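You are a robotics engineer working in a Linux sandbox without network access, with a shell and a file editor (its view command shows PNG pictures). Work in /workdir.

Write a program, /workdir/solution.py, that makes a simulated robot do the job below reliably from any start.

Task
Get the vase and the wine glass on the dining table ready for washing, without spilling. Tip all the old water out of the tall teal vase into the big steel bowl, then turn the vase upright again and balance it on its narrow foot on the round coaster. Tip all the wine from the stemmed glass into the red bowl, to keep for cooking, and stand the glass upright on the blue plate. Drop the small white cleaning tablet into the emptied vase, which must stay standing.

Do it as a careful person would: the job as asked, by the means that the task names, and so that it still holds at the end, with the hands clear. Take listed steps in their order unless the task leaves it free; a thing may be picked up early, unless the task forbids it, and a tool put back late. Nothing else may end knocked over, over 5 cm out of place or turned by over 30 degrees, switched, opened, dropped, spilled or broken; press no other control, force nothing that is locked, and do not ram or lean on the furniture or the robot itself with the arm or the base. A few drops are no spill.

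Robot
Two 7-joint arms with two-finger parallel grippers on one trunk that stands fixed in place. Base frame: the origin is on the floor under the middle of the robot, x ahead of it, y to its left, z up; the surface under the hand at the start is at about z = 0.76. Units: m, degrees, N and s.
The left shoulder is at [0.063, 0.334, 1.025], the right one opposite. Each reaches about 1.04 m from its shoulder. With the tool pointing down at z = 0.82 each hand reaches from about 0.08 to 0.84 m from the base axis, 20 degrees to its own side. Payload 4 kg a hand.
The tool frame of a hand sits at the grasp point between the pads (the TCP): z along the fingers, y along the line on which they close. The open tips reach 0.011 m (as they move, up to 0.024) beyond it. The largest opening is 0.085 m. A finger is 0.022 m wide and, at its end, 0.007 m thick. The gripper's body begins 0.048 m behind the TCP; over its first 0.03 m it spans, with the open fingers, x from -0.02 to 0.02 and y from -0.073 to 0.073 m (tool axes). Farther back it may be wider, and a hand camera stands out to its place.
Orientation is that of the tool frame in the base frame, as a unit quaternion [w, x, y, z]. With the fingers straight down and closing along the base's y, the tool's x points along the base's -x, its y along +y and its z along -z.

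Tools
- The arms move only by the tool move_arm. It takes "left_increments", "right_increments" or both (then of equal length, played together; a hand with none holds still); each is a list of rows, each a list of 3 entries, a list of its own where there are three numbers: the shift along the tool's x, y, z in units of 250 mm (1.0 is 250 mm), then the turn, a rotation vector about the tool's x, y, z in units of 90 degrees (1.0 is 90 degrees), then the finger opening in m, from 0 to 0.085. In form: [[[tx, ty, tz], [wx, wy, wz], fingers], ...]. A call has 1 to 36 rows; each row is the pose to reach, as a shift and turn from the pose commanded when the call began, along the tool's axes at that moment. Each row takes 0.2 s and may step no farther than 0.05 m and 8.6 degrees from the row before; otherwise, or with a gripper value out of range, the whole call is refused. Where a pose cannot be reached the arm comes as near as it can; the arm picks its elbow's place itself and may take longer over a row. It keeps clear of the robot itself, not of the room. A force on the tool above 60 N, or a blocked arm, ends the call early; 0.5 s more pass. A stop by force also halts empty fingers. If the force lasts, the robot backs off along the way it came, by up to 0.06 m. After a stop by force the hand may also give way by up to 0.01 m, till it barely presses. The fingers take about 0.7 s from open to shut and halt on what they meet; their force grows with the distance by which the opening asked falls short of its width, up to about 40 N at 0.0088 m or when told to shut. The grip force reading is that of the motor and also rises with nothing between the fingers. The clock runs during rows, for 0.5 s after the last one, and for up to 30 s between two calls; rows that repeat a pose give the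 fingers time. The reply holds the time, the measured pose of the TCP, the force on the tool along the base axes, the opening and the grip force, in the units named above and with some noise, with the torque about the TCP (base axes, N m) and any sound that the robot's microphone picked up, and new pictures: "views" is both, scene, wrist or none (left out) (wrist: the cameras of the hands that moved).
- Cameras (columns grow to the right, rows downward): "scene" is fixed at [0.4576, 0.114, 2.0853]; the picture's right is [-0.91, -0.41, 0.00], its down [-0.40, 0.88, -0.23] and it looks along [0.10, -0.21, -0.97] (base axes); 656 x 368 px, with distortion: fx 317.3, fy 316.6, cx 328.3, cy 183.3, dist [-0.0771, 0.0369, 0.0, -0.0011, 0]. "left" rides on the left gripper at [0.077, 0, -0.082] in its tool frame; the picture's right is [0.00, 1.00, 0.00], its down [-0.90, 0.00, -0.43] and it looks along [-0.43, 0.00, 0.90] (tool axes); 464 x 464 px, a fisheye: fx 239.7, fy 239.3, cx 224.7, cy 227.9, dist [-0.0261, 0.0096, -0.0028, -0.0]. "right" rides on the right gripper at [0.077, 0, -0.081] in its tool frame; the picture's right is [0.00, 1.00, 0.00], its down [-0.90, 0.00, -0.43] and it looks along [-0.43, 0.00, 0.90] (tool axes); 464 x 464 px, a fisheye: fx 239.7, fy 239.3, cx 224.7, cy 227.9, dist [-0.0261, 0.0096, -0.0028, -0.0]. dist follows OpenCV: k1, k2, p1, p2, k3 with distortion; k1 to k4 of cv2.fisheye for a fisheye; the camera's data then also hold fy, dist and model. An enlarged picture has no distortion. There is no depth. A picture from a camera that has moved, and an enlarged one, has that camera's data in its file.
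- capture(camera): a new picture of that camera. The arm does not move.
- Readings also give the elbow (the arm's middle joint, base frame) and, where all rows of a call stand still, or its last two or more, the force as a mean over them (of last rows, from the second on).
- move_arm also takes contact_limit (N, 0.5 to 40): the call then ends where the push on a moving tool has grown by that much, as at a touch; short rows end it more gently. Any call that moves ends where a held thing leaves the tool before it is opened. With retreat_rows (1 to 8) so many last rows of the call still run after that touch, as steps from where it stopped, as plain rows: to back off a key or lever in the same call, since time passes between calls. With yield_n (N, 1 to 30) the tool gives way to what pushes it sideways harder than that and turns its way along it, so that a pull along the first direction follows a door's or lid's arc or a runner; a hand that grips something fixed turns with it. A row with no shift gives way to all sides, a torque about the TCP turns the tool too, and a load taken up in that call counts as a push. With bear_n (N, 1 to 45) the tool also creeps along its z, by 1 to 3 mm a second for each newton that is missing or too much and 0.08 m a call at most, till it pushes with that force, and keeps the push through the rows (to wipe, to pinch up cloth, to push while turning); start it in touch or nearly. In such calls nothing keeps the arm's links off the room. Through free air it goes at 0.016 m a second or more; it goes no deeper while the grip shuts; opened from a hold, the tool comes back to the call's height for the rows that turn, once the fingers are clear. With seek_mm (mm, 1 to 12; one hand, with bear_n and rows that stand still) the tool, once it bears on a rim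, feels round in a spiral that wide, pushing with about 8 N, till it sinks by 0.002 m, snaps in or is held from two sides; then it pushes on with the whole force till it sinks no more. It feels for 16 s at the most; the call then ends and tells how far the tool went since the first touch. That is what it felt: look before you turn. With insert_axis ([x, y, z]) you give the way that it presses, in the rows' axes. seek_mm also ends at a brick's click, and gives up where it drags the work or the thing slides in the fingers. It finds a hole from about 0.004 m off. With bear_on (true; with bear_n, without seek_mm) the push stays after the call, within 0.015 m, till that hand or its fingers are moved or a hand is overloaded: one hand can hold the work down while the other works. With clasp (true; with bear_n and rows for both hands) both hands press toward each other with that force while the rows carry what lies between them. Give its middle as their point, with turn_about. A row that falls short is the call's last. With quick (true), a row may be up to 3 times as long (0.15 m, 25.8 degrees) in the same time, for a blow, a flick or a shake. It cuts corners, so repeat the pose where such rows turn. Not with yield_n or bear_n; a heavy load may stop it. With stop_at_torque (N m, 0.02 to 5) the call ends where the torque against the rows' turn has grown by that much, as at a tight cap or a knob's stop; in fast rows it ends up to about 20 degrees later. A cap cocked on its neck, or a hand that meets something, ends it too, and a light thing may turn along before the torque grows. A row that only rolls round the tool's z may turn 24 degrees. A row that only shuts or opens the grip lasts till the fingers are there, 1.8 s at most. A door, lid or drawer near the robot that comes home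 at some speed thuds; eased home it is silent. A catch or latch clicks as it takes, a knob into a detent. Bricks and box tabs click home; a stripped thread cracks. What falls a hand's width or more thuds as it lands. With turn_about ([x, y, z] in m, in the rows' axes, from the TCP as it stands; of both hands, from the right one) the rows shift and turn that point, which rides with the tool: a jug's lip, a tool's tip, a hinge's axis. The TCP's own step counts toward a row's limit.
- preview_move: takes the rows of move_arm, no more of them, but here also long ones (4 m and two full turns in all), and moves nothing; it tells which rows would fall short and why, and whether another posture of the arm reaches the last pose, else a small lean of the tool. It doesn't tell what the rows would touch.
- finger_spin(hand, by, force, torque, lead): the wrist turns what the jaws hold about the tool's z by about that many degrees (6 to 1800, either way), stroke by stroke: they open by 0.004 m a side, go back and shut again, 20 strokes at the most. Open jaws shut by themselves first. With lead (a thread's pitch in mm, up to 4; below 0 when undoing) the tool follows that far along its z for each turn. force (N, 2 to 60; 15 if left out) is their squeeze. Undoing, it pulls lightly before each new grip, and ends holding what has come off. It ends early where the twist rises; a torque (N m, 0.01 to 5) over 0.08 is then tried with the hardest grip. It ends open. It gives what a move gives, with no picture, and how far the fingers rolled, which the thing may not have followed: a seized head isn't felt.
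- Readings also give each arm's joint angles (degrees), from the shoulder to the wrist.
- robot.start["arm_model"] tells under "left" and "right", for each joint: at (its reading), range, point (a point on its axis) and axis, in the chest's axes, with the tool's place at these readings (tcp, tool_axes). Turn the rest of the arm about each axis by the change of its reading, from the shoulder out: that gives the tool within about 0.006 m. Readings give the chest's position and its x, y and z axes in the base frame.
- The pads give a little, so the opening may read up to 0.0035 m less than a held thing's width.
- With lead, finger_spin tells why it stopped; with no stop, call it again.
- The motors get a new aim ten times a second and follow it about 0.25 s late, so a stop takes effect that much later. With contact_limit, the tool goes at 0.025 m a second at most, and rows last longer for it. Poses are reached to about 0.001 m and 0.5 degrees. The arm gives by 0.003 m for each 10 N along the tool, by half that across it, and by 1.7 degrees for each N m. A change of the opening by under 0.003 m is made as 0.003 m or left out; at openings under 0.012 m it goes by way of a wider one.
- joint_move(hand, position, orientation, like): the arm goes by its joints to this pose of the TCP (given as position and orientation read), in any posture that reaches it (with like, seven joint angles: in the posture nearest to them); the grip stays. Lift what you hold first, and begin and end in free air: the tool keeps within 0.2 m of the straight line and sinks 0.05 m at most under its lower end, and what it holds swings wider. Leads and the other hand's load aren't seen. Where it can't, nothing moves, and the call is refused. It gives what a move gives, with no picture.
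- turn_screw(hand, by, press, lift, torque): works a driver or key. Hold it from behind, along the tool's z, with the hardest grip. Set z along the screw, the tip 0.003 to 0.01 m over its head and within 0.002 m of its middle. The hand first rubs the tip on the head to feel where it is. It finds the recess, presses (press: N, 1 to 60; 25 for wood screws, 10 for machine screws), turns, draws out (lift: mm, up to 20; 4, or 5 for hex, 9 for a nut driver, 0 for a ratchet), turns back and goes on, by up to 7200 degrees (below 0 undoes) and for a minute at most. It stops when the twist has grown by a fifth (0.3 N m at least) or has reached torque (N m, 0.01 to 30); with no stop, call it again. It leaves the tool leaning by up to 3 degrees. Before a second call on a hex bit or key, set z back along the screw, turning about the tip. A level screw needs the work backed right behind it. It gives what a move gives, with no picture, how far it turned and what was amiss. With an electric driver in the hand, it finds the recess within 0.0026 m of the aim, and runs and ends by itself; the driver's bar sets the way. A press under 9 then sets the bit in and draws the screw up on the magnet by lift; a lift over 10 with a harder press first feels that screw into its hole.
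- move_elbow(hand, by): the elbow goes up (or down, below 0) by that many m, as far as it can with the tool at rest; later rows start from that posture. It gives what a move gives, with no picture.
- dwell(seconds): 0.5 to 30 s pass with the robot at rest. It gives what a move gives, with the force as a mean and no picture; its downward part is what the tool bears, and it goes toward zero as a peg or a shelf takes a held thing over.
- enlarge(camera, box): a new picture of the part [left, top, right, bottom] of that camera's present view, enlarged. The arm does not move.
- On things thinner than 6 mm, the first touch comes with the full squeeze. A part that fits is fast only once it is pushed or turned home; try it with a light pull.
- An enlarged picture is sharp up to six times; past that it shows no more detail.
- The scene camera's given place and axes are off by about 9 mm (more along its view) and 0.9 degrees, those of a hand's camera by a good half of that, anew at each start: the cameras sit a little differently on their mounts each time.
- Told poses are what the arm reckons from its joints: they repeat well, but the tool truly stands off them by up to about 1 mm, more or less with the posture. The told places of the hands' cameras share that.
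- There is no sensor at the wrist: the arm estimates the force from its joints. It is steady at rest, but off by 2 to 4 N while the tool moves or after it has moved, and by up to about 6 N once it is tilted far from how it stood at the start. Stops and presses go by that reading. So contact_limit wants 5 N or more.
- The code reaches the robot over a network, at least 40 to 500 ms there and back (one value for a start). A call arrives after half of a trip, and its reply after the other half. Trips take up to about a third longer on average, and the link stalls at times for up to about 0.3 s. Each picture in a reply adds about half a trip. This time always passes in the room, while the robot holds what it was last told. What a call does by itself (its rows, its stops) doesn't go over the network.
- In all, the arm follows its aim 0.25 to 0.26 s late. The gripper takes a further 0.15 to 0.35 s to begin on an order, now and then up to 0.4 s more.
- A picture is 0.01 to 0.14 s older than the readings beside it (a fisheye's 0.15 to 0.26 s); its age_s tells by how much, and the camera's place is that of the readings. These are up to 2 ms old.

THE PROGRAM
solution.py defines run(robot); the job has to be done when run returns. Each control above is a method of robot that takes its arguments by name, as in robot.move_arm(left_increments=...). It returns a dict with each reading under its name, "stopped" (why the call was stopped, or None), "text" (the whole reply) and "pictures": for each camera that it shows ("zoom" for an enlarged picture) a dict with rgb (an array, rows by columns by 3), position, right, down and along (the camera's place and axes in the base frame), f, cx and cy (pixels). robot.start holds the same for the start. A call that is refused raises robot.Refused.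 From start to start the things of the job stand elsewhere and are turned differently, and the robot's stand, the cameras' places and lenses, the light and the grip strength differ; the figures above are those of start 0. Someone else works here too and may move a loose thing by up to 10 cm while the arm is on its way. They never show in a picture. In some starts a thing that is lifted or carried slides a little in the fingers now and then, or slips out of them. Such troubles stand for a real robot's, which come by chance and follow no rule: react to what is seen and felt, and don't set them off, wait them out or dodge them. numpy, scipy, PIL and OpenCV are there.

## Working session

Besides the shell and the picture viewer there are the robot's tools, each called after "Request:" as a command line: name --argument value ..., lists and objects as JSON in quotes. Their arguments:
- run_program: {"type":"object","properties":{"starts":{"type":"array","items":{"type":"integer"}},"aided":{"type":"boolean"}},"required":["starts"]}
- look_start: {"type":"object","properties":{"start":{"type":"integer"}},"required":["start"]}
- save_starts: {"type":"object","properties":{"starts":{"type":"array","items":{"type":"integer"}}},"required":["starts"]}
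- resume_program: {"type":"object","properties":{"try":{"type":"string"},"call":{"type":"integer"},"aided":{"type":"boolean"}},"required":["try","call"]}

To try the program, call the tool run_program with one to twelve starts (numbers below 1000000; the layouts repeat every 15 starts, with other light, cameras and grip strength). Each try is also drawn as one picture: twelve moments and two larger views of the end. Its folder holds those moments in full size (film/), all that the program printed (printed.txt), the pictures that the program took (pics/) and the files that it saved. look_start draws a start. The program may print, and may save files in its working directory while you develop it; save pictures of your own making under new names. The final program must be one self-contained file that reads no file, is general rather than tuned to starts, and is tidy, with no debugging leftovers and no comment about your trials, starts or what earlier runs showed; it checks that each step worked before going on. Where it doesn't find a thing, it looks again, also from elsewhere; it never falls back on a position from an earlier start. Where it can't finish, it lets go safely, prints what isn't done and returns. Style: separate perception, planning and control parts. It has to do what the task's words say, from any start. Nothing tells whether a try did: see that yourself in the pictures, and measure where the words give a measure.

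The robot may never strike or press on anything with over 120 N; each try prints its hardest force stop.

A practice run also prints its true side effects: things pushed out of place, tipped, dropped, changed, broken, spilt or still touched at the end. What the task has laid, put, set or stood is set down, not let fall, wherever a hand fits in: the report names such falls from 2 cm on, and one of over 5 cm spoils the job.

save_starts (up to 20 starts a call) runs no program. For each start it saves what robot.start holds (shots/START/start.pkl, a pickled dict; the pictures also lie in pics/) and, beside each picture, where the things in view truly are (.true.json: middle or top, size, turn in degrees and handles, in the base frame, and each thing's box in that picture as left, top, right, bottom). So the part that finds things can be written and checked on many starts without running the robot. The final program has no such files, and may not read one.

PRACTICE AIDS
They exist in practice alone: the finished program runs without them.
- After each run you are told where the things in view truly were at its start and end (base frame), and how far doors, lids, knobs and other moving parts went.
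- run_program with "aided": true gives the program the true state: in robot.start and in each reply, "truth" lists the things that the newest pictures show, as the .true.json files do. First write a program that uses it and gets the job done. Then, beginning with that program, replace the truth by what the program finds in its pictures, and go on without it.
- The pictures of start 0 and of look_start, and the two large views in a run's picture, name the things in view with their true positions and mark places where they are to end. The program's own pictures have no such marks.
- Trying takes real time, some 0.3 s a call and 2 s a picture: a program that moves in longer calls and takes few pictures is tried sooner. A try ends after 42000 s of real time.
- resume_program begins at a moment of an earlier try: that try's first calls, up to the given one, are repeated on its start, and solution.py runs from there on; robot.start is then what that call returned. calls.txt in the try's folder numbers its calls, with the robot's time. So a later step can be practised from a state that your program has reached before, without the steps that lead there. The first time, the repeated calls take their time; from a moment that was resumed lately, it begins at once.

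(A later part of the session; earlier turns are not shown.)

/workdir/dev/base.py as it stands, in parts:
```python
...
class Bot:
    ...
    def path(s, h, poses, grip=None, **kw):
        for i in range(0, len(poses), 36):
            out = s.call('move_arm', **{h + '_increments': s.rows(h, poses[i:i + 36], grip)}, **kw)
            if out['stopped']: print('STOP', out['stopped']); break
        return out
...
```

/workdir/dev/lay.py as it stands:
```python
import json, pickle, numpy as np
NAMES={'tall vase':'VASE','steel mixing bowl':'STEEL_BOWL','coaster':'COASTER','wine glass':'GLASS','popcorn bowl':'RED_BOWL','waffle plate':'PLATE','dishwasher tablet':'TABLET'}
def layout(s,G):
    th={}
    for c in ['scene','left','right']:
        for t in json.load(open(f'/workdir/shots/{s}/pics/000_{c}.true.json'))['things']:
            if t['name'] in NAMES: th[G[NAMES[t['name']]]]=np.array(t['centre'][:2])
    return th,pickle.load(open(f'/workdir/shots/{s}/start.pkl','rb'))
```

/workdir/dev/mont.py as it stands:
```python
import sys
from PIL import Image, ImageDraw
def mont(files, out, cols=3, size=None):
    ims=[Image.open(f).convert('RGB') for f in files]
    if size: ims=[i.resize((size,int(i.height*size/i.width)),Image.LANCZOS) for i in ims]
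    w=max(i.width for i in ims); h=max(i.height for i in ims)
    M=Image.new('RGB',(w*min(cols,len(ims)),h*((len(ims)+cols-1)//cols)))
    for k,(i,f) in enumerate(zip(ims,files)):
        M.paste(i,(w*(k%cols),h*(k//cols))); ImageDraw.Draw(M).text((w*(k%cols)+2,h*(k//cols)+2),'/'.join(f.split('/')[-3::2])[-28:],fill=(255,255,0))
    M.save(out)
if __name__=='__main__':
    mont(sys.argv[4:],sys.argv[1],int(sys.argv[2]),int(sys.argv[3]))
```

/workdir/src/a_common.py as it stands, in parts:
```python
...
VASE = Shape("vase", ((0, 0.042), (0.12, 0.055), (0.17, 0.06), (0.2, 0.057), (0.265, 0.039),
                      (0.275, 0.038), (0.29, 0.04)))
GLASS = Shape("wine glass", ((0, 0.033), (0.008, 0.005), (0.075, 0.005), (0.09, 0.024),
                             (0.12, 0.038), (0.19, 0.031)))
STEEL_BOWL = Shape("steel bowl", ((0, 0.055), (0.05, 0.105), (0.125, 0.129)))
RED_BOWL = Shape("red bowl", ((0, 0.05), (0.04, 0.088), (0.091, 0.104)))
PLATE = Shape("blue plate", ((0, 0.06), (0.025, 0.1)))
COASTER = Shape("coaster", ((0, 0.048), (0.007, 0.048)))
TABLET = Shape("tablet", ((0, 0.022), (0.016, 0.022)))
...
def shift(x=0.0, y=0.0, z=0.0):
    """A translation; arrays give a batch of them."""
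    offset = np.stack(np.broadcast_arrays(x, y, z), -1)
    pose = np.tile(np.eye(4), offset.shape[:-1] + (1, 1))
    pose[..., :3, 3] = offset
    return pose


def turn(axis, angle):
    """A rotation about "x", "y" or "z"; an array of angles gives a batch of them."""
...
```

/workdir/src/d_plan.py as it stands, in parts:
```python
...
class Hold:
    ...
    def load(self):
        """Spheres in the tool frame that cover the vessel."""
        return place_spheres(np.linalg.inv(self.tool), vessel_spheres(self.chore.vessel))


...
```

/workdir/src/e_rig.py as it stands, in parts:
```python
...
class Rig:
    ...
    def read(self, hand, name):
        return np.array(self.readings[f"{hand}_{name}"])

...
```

Request:
resume_program --try "012_start25" --call 55 --aided true

```text
start 25: the program ran to its end; ended at 289 s after 59 calls; force stops 0; side effects: none; picture: runs/013_start25/film.png
truly, at the start (base frame, m): tall vase middle [0.649, 0.267, 0.905], turned 19.0 degrees; steel mixing bowl middle [0.805, -0.063, 0.822], turned 92.0 degrees; coaster middle [0.416, -0.062, 0.763], turned -146.0 degrees; wine glass middle [0.625, -0.216, 0.855], turned -177.0 degrees; popcorn bowl middle [0.826, -0.413, 0.806], turned 94.0 degrees; waffle plate middle [0.517, -0.423, 0.773], turned 123.0 degrees; dishwasher tablet middle [0.465, 0.221, 0.768], turned -119.0 degrees
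truly, at the end (base frame, m): tall vase middle [0.413, -0.056, 0.912], turned -61.0 degrees; steel mixing bowl middle [0.805, -0.063, 0.822], turned 92.0 degrees; coaster middle [0.416, -0.063, 0.763], turned -146.0 degrees; wine glass middle [0.517, -0.422, 0.86], turned 158.0 degrees; popcorn bowl middle [0.826, -0.413, 0.806], turned 94.0 degrees; waffle plate middle [0.517, -0.423, 0.773], turned 123.0 degrees; dishwasher tablet middle [0.416, -0.055, 0.783], turned -13.0 degrees
d(hand='right', chore=Chore(vessel=Shape(name='wine glass', outline=((0, 0.033), (0.008, 0.005), (0.075, 0.005), (0.09, 0.024), (0.12, 0.038), (0.19, 0.031))), bowl=Shape(name='red bowl', outline=((0, 0.05), (0.04, 0.088), (0.091, 0.104))), stand=Shape(name='blue plate', outline=((0, 0.06), (0.025, 0.1))), stand_floor=0.006, grip_height=0.121, grip_depth=0.0, pitches=(0, 14), full_tilt=125, two_handed=False), pitch=14)
right 0.9691284936556714
swing 158.9 [-29.  35.   0.  77. 108. -97. -66.] [-28.8  34.4   0.2  77.4 108.  -97.1 -65.2]
0.074
grip 168.4 ('tilt', 0, [-26.0, -1.0, 6.0]) op 0.074 25.7 Fz 0.2 J [ -2.7 -30.2]
lift 170.1 ('tilt', 1, [-25.0, -1.0, 7.0]) op 0.074 25.6 Fz -1.5 J [ -2.9 -30.5]
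there 177.5 ('tilt', 0, [-26.0, -1.0, 7.0]) op 0.074 26.2 Fz -0.4 J [  0.  -29.7]
40 181.1 ('tilt', 39, [-27.0, -1.0, 7.0]) op 0.074 25.6 Fz 0.3 J [-11.  -62.6]
60 184.7 ('tilt', 60, [-27.0, -0.0, 6.0]) op 0.074 25.8 Fz -0.6 J [-16.7 -79.8]
76 187.6 ('tilt', 75, [-27.0, -0.0, 7.0]) op 0.074 25.4 Fz -0.6 J [-20.3 -92. ]
90 190.8 ('tilt', 89, [-27.0, 0.0, 7.0]) op 0.074 25.7 Fz -0.2 J [ -22.6 -103.4]
104 194.1 ('tilt', 104, [-26.0, 1.0, 7.0]) op 0.074 25.1 Fz -0.6 J [ -25.8 -115.4]
125 198.1 ('tilt', 125, [-27.0, 1.0, 7.0]) op 0.074 25.6 Fz -1.1 J [ -30.6 -133.3]
wait 202.1 ('tilt', 125, [-27.0, 1.0, 7.0]) op 0.074 25.9 Fz -1.0 J [ -30.6 -133.3]
0 210.2 ('tilt', 0, [-26.0, -1.0, 7.0]) op 0.074 25.6 Fz 0.4 J [ -0.6 -29. ]
hover 217.7 ('tilt', 0, [-25.0, -0.0, 7.0]) op 0.074 25.6 Fz 0.2 J [  5.7 -15.4]
True stopped in row 14 (right hand): the force on the tool changed by as much as was asked; the commanded pose now lies on the row's line, as far along as the tool got [ 0.     0.    -0.001]
down 221.5 ('tilt', 0, [-26.0, -1.0, 7.0]) op 0.074 25.8 Fz 0.8 J [  5.3 -13.1]
open 223.2 ('tilt', 0, [-26.0, -1.0, 7.0]) op 0.0851 0.1 Fz 0.7 J [  5.3 -13.2]
out 226.4 ('tilt', 0, [-25.0, -0.0, 72.0]) op 0.0851 0.1 Fz 0.1 J [  8.3 -15.3]
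swing 242.9 [-52.   0.   0.  73. -37.  95.  70.] [-43.8   0.1   8.5  73.5 -37.1  95.3  70.2]
0.9609293435131667 left 0.026
swing 248.7 [ 15.  15.   0.  64.  -0. 101. 104.] [ 14.5  15.2  -0.7  64.1   0.2 100.6 103.8]
0.0256
tab 260.4 ('tilt', 0, [0.0, 0.0, 18.0]) op 0.0256 9.7 Fz 1.2 J [ -0.3 104.1]
tab 262.3 ('tilt', 0, [-0.0, 0.0, 18.0]) op 0.0256 9.2 Fz -2.2 J [ -0.7 103.3]
swing 274.3 [ 53.  20.   0.  59.   9.  89. -37.] [ 52.6  20.2  -0.6  58.8   9.2  89.2 -37.1]
tab 279.0 ('tilt', 15, [1.0, -0.0, 18.0]) op 0.0256 9.6 Fz 1.5 J [ -0.9 -40.5]
```

```bash
cd /workdir && head -c 2500 runs/013_start25/printed.txt; ls runs/013_start25/ ; F=($(ls runs/013_start25/pics/*.png | grep -v 000_)); echo ${#F[@]}; python3 dev/mont.py /tmp/m.png 4 400 ${F[@]:0:12};  python3 dev/mont.py /tmp/m2.png 3 0 ${F[@]:12}
```

```text
[{'name': 'tall vase', 'centre': [0.413, -0.056, 0.912], 'size': [0.119, 0.122, 0.29], 'yaw': -61.0, 'tilt': 0, 'foot_top_z': [0.767, 1.057]}, {'name': 'steel mixing bowl', 'centre': [0.805, -0.063, 0.822], 'size': [0.26, 0.256, 0.125], 'yaw': 92.0, 'tilt': 0, 'foot_top_z': [0.76, 0.885]}, {'name': 'coaster', 'centre': [0.416, -0.063, 0.763], 'size': [0.096, 0.096, 0.007], 'yaw': -146.0, 'tilt': 0, 'foot_top_z': [0.76, 0.767]}, {'name': 'wine glass', 'centre': [0.625, -0.216, 0.855], 'size': [0.078, 0.074, 0.19], 'yaw': -177.0, 'tilt': 0, 'foot_top_z': [0.76, 0.95]}, {'name': 'popcorn bowl', 'centre': [0.826, -0.413, 0.806], 'size': [0.21, 0.205, 0.091], 'yaw': 94.0, 'tilt': 0, 'foot_top_z': [0.76, 0.851]}, {'name': 'waffle plate', 'centre': [0.517, -0.423, 0.773], 'size': [0.2, 0.2, 0.025], 'yaw': 123.0, 'tilt': 0, 'foot_top_z': [0.76, 0.785]}, {'name': 'dishwasher tablet', 'centre': [0.465, 0.221, 0.768], 'size': [0.036, 0.026, 0.016], 'yaw': -119.0, 'tilt':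 0, 'foot_top_z': [0.76, 0.776]}]
Hold(hand='right', chore=Chore(vessel=Shape(name='wine glass', outline=((0, 0.033), (0.008, 0.005), (0.075, 0.005), (0.09, 0.024), (0.12, 0.038), (0.19, 0.031))), bowl=Shape(name='red bowl', outline=((0, 0.05), (0.04, 0.088), (0.091, 0.104))), stand=Shape(name='blue plate', outline=((0, 0.06), (0.025, 0.1))), stand_floor=0.006, grip_height=0.121, grip_depth=0.0, pitches=(0, 14), full_tilt=125, two_handed=False), pitch=14)
right 0.9691284936556714
swing 158.9 [-29.  35.   0.  77. 108. -97. -66.] [-28.8  34.4   0.2  77.4 108.  -97.1 -65.2]
0.074
grip 168.4 ('tilt', 0, [-26.0, -1.0, 6.0]) op 0.074 25.7 Fz 0.2 J [ -2.7 -30.2]
lift 170.1 ('tilt', 1, [-25.0, -1.0, 7.0]) op 0.074 25.6 Fz -1.5 J [ -2.9 -30.5]
there 177.5 ('tilt', 0, [-26.0, -1.0, 7.0]) op 0.074 26.2 Fz -0.4 J [  0.  -29.7]
40 181.1 ('tilt', 39, [-27.0, -1.0, 7.0]) op 0.074 25.6 Fz 0.3 J [-11.  -62.6]
60 184.7 ('tilt', 60, [-27.0, -0.0, 6.0]) op 0.074 25.8 Fz -0.6 J [-16.7 -79.8]
76 187.6 ('tilt', 75, [-27.0, -0.0, 7.0]) op 0.074 25.4 Fz -0.6 J [-20.3 -92. ]
90 190.8 ('tilt', 89, [-27.0, 0.0, 7.0]) op 0.074 25.7 Fz -0.2 J [ -22.6 -103.4]
104 194.1 ('tilt', 104, [-26.0, 1.0, 7.0]) op 0.074 25.1 Fz -0.6 J [ -25.8 -115.4]
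125 198.1 ('tilt', 125, [-27.0, 1.0, 7.0]) op 0.074 25.6 Fz -1.1 J [ -30.6 -133.3]
wait 202.1 ('tilt', 125, [-27.0, 1.0, 7.0]) op 0.074 25.9 Fz -1.0 J [ -30.6 -133.3]
0 210.2 ('tilt', 0, [-26.0, -1.0, 7.0]) op 0.074 25.6 Fz 0.4 J [ -0.6 -29. ]
hover 217.7 ('tilt', 0, [-25.0, -0.0, 7.0]) op 0.074calls.txt
e7.pkl
film
film.png
pics
printed.txt
solution.py
21
```

View /tmp/m.png

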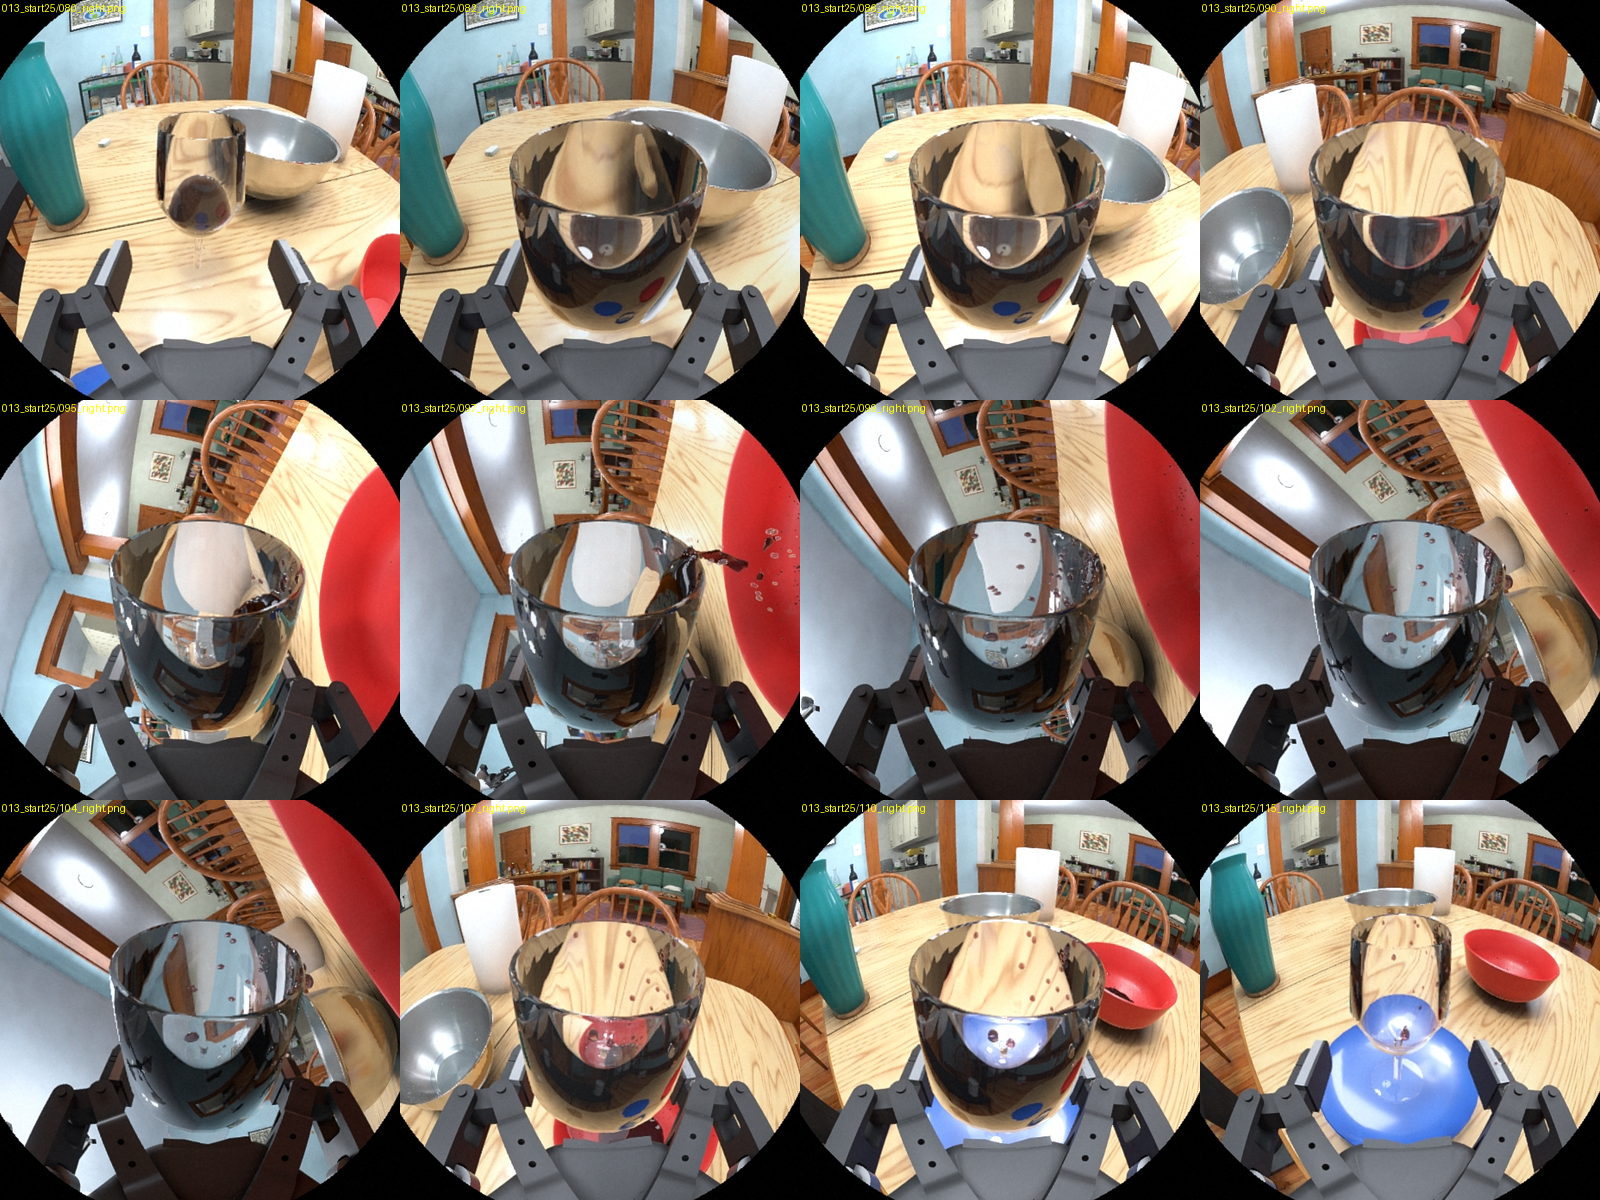

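View /tmp/m2.png

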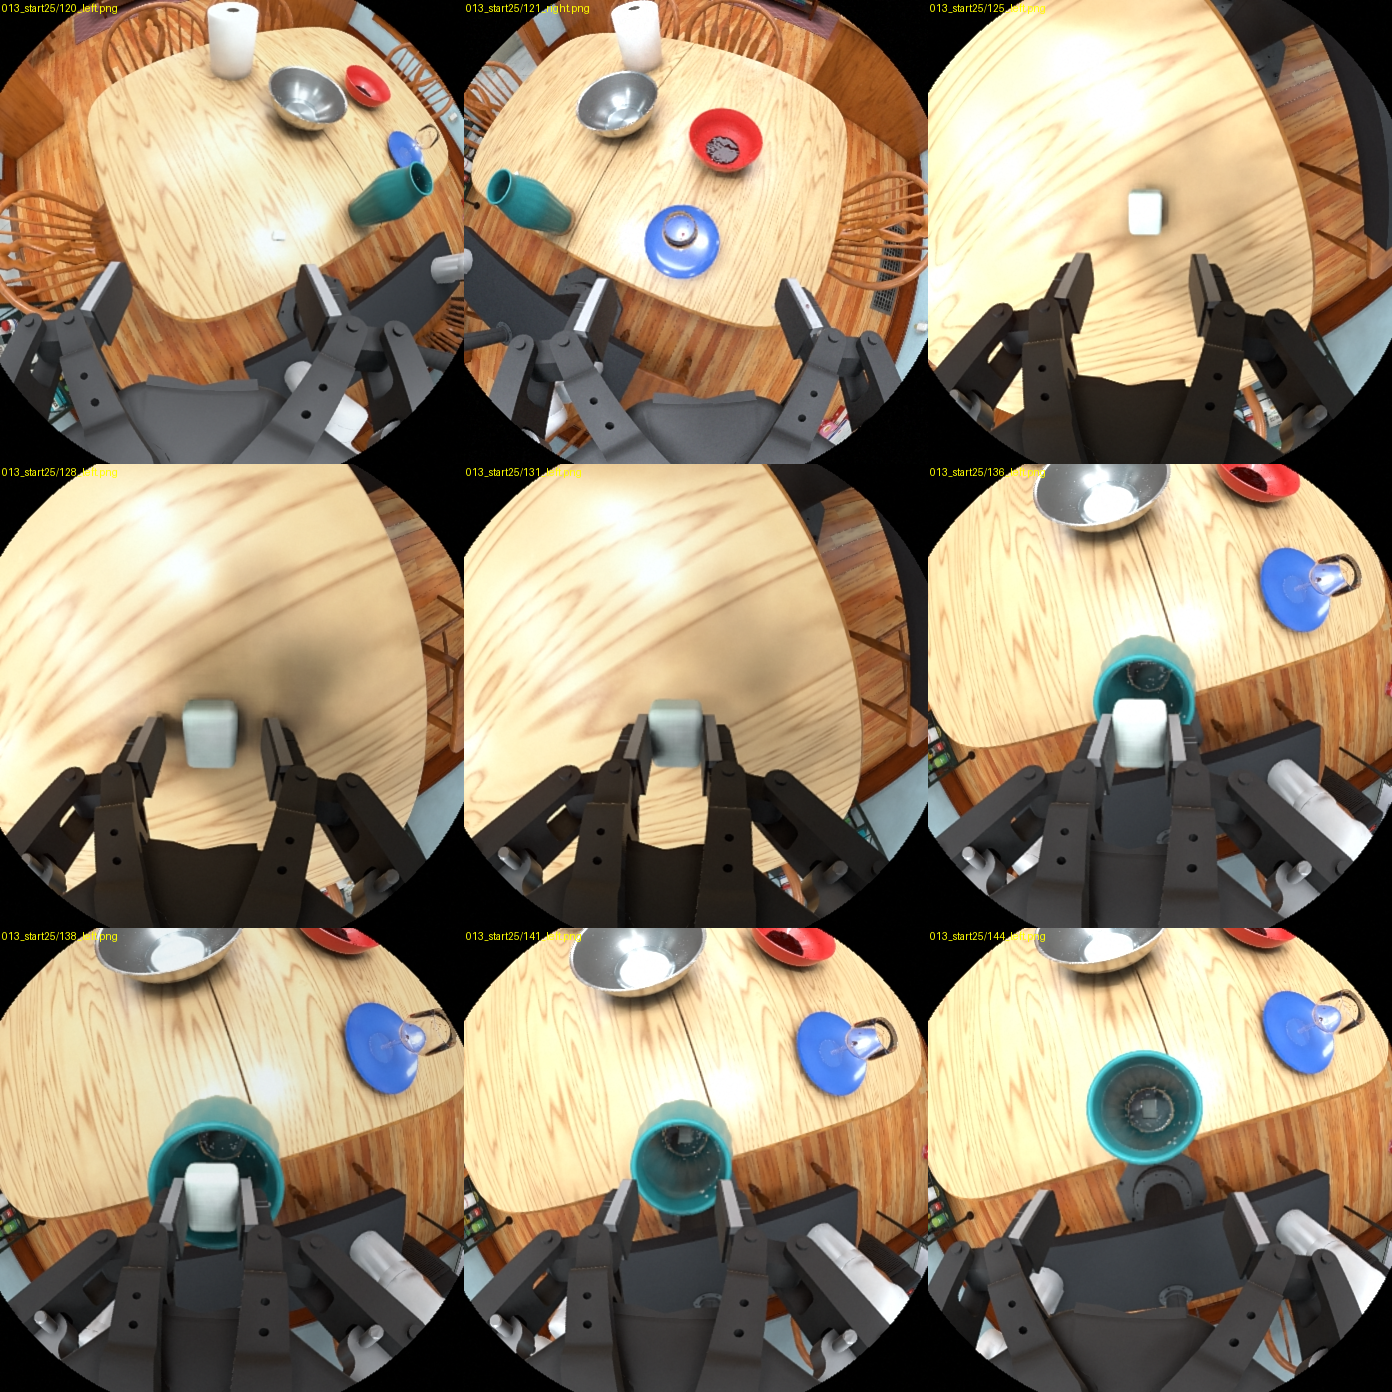

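```bash
cd /workdir
cat > src/b_perception.py <<'E'


# ======================================================================================
# Perception
# ======================================================================================

# The part of the table within reach, as the ranges of x and y.
AREA = ((0.24, 1.12), (-0.8, 0.64))


class View:
    """One picture and the camera that took it."""

    def __init__(self, camera, picture, mounts):
        self.camera, self.picture, self.mounts = camera, picture, mounts
        self.told_pose = shift(*picture["position"])
        self.told_pose[:3, :3] = np.transpose([picture[axis] for axis in ("right", "down", "along")])
        self.rgb = np.asarray(picture["rgb"], np.float32)

    @property
    def pose(self):
        return self.told_pose @ nudge(self.mounts[self.camera])

    def project(self, points):
        """The columns and rows at which points (..., 3) appear; -1 where the lens can't see."""
        pose, lens = self.pose.astype(np.float32), self.picture
        x, y, z = np.moveaxis((points.astype(np.float32) - pose[:3, 3]) @ pose[:3, :3], -1, 0)
        radius = np.hypot(x, y) + 1e-9
        angle = np.arctan2(radius, z)
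        k = [float(term) for term in lens["dist"]]
        if lens["model"] == "fisheye":
            seen, square = angle < 1.04, angle ** 2
            scale = angle / radius * (1 + square * (k[0] + square * (k[1] + square * (k[2] + square * k[3]))))
            u, v = x * scale, y * scale
        else:
            seen = angle < 1.0
            x, y = x / np.maximum(z, 0.1), y / np.maximum(z, 0.1)
            square = x * x + y * y
            scale = 1 + square * (k[0] + square * (k[1] + square * k[4])) + 2 * (k[2] * y + k[3] * x)
            u, v = x * scale + k[3] * square, y * scale + k[2] * square
        return (np.where(seen, lens["f"] * u + lens["cx"], -1).astype(np.float32),
                np.where(seen, lens["fy"] * v + lens["cy"], -1).astype(np.float32))

    def colours(self, points):
        """The colours at points (n, m, 3); NaN for those outside the picture."""
        return cv2.remap(self.rgb, *self.project(points), cv2.INTER_LINEAR, borderValue=(np.nan,) * 3)


def nudge(change):
    """The pose for a small change: three shifts, then three turns."""
    x, y, z, roll, pitch, yaw = np.moveaxis(change, -1, 0)
    return shift(x, y, z) @ turn("z", yaw) @ turn("y", pitch) @ turn("x", roll)
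E
cat > dev/load.py <<'E'
import sys, os, glob, json, pickle, time
sys.path.insert(0,'/workdir/dev')
for f in ('a_common','b_perception','c_kin','d_plan','e_rig'): exec(compile(open(f'/workdir/src/{f}.py').read(),f'/workdir/src/{f}.py','exec'))
from lay import layout
np.set_printoptions(precision=3,suppress=True,linewidth=200)
NAMES={'tall vase':VASE,'steel mixing bowl':STEEL_BOWL,'coaster':COASTER,'wine glass':GLASS,'popcorn bowl':RED_BOWL,'waffle plate':PLATE,'dishwasher tablet':TABLET}
def save(fn,im): cv2.imwrite(fn,np.nan_to_num(im).clip(0,255).astype(np.uint8)[...,::-1] if im.ndim==3 else np.nan_to_num(im).clip(0,255).astype(np.uint8))
E
cat > /tmp/t3.py <<'E'
exec(open('/workdir/dev/load.py').read())
print(np.__version__,cv2.__version__)
for s in list(range(20))+[25,40]:
    th,st=layout(s,globals()); out=f'{s:2d} '
    for c,p in st['pictures'].items():
        v=View(c,p,{c:np.zeros(6)})
        x,y=np.meshgrid(np.arange(.4,.6,.004),np.arange(-.5,.4,.004))
        col=v.colours(np.stack([x,y,x*0+.76],-1)).reshape(-1,3); col=col[col[:,0]>100]
        m=np.median(col,0)
        out+=f"{c} {p['rgb'].shape[:2]} {p.get('model')} f{p['f']:.0f} {m.round()} | "
        if c=='left':
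            g=p['rgb'].max(-1); yy,xx=np.nonzero(g>45); out+=f"maxang {np.percentile(np.hypot(xx-p['cx'],yy-p['cy']),99.9)/p['f']:.2f}"
    print(out)
E
python3 /tmp/t3.py
```

```text
2.3.5 4.12.0
 0 scene (368, 656) radial f317 [193. 165. 128.] | right (464, 464) fisheye f240 [252. 223. 171.] | left (464, 464) fisheye f240 [247. 214. 162.] | maxang 1.09
 1 scene (368, 656) radial f284 [223. 181. 128.] | right (464, 464) fisheye f240 [254. 227. 159.] | left (464, 464) fisheye f240 [254. 234. 172.] | maxang 1.10
 2 scene (368, 656) radial f350 [186. 157. 118.] | right (464, 464) fisheye f240 [254. 240. 175.] | left (464, 464) fisheye f240 [254. 223. 163.] | maxang 1.10
 3 scene (368, 656) radial f327 [212. 179. 139.] | right (464, 464) fisheye f240 [230. 193. 141.] | left (464, 464) fisheye f240 [242. 202. 148.] | maxang 1.09
 4 scene (368, 656) radial f327 [195. 167. 133.] | right (464, 464) fisheye f240 [238. 206. 156.] | left (464, 464) fisheye f240 [248. 212. 162.] | maxang 1.10
 5 scene (368, 656) radial f287 [206. 173. 135.] | right (464, 464) fisheye f240 [228. 210. 161.] | left (464, 464) fisheye f240 [251. 216. 159.] | maxang 1.09
 6 scene (368, 656) radial f351 [178. 158. 130.] | right (464, 464) fisheye f240 [222. 203. 164.] | left (464, 464) fisheye f240 [253. 240. 201.] | maxang 1.09
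 7 scene (368, 656) radial f308 [164. 153. 131.] | right (464, 464) fisheye f240 [224. 194. 155.] | left (464, 464) fisheye f240 [215. 184. 148.] | maxang 1.09
 8 scene (368, 656) radial f380 [213. 183. 146.] | right (464, 464) fisheye f240 [240. 205. 157.] | left (464, 464) fisheye f240 [236. 206. 159.] | maxang 1.09
 9 scene (368, 656) radial f351 [220. 183. 135.] | right (464, 464) fisheye f240 [230. 199. 147.] | left (464, 464) fisheye f240 [248. 213. 154.] | maxang 1.10
10 scene (368, 656) radial f368 [253. 228. 175.] | right (464, 464) fisheye f240 [253. 215. 159.] | left (464, 464) fisheye f240 [235. 207. 156.] | maxang 1.09
11 scene (368, 656) radial f342 [220. 180. 131.] | right (464, 464) fisheye f240 [253. 230. 172.] | left (464, 464) fisheye f240 [237. 208. 154.] | maxang 1.10
12 scene (368, 656) radial f362 [225. 188. 145.] | right (464, 464) fisheye f240 [253. 224. 158.] | left (464, 464) fisheye f240 [219. 192. 142.] | maxang 1.09
13 scene (368, 656) radial f420 [214. 175. 131.] | right (464, 464) fisheye f240 [209. 200. 161.] | left (464, 464) fisheye f240 [213. 187. 143.] | maxang 1.10
14 scene (368, 656) radial f276 [192. 161. 121.] | right (464, 464) fisheye f240 [234. 198. 150.] | left (464, 464) fisheye f240 [224. 193. 143.] | maxang 1.10
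15 scene (368, 656) radial f331 [227. 180. 124.] | right (464, 464) fisheye f240 [224. 191. 142.] | left (464, 464) fisheye f240 [231. 196. 140.] | maxang 1.09
16 scene (368, 656) radial f382 [252. 220. 166.] | right (464, 464) fisheye f240 [254. 213. 151.] | left (464, 464) fisheye f240 [217. 193. 145.] | maxang 1.09
17 scene (368, 656) radial f397 [158. 142. 118.] | right (464, 464) fisheye f240 [243. 208. 161.] | left (464, 464) fisheye f240 [240. 204. 157.] | maxang 1.09
18 scene (368, 656) radial f400 [211. 182. 146.] | right (464, 464) fisheye f240 [253. 228. 174.] | left (464, 464) fisheye f240 [232. 204. 157.] | maxang 1.09
19 scene (368, 656) radial f348 [198. 173. 131.] | right (464, 464) fisheye f240 [238. 216. 163.] | left (464, 464) fisheye f240 [236. 207. 157.] | maxang 1.10
25 scene (368, 656) radial f433 [232. 201. 159.] | right (464, 464) fisheye f240 [254. 242. 202.] | left (464, 464) fisheye f240 [254. 246. 202.] | maxang 1.09
40 scene (368, 656) radial f302 [208. 176. 138.] | right (464, 464) fisheye f240 [226. 210. 171.] | left (464, 464) fisheye f240 [255. 255. 248.] | maxang 1.09
```

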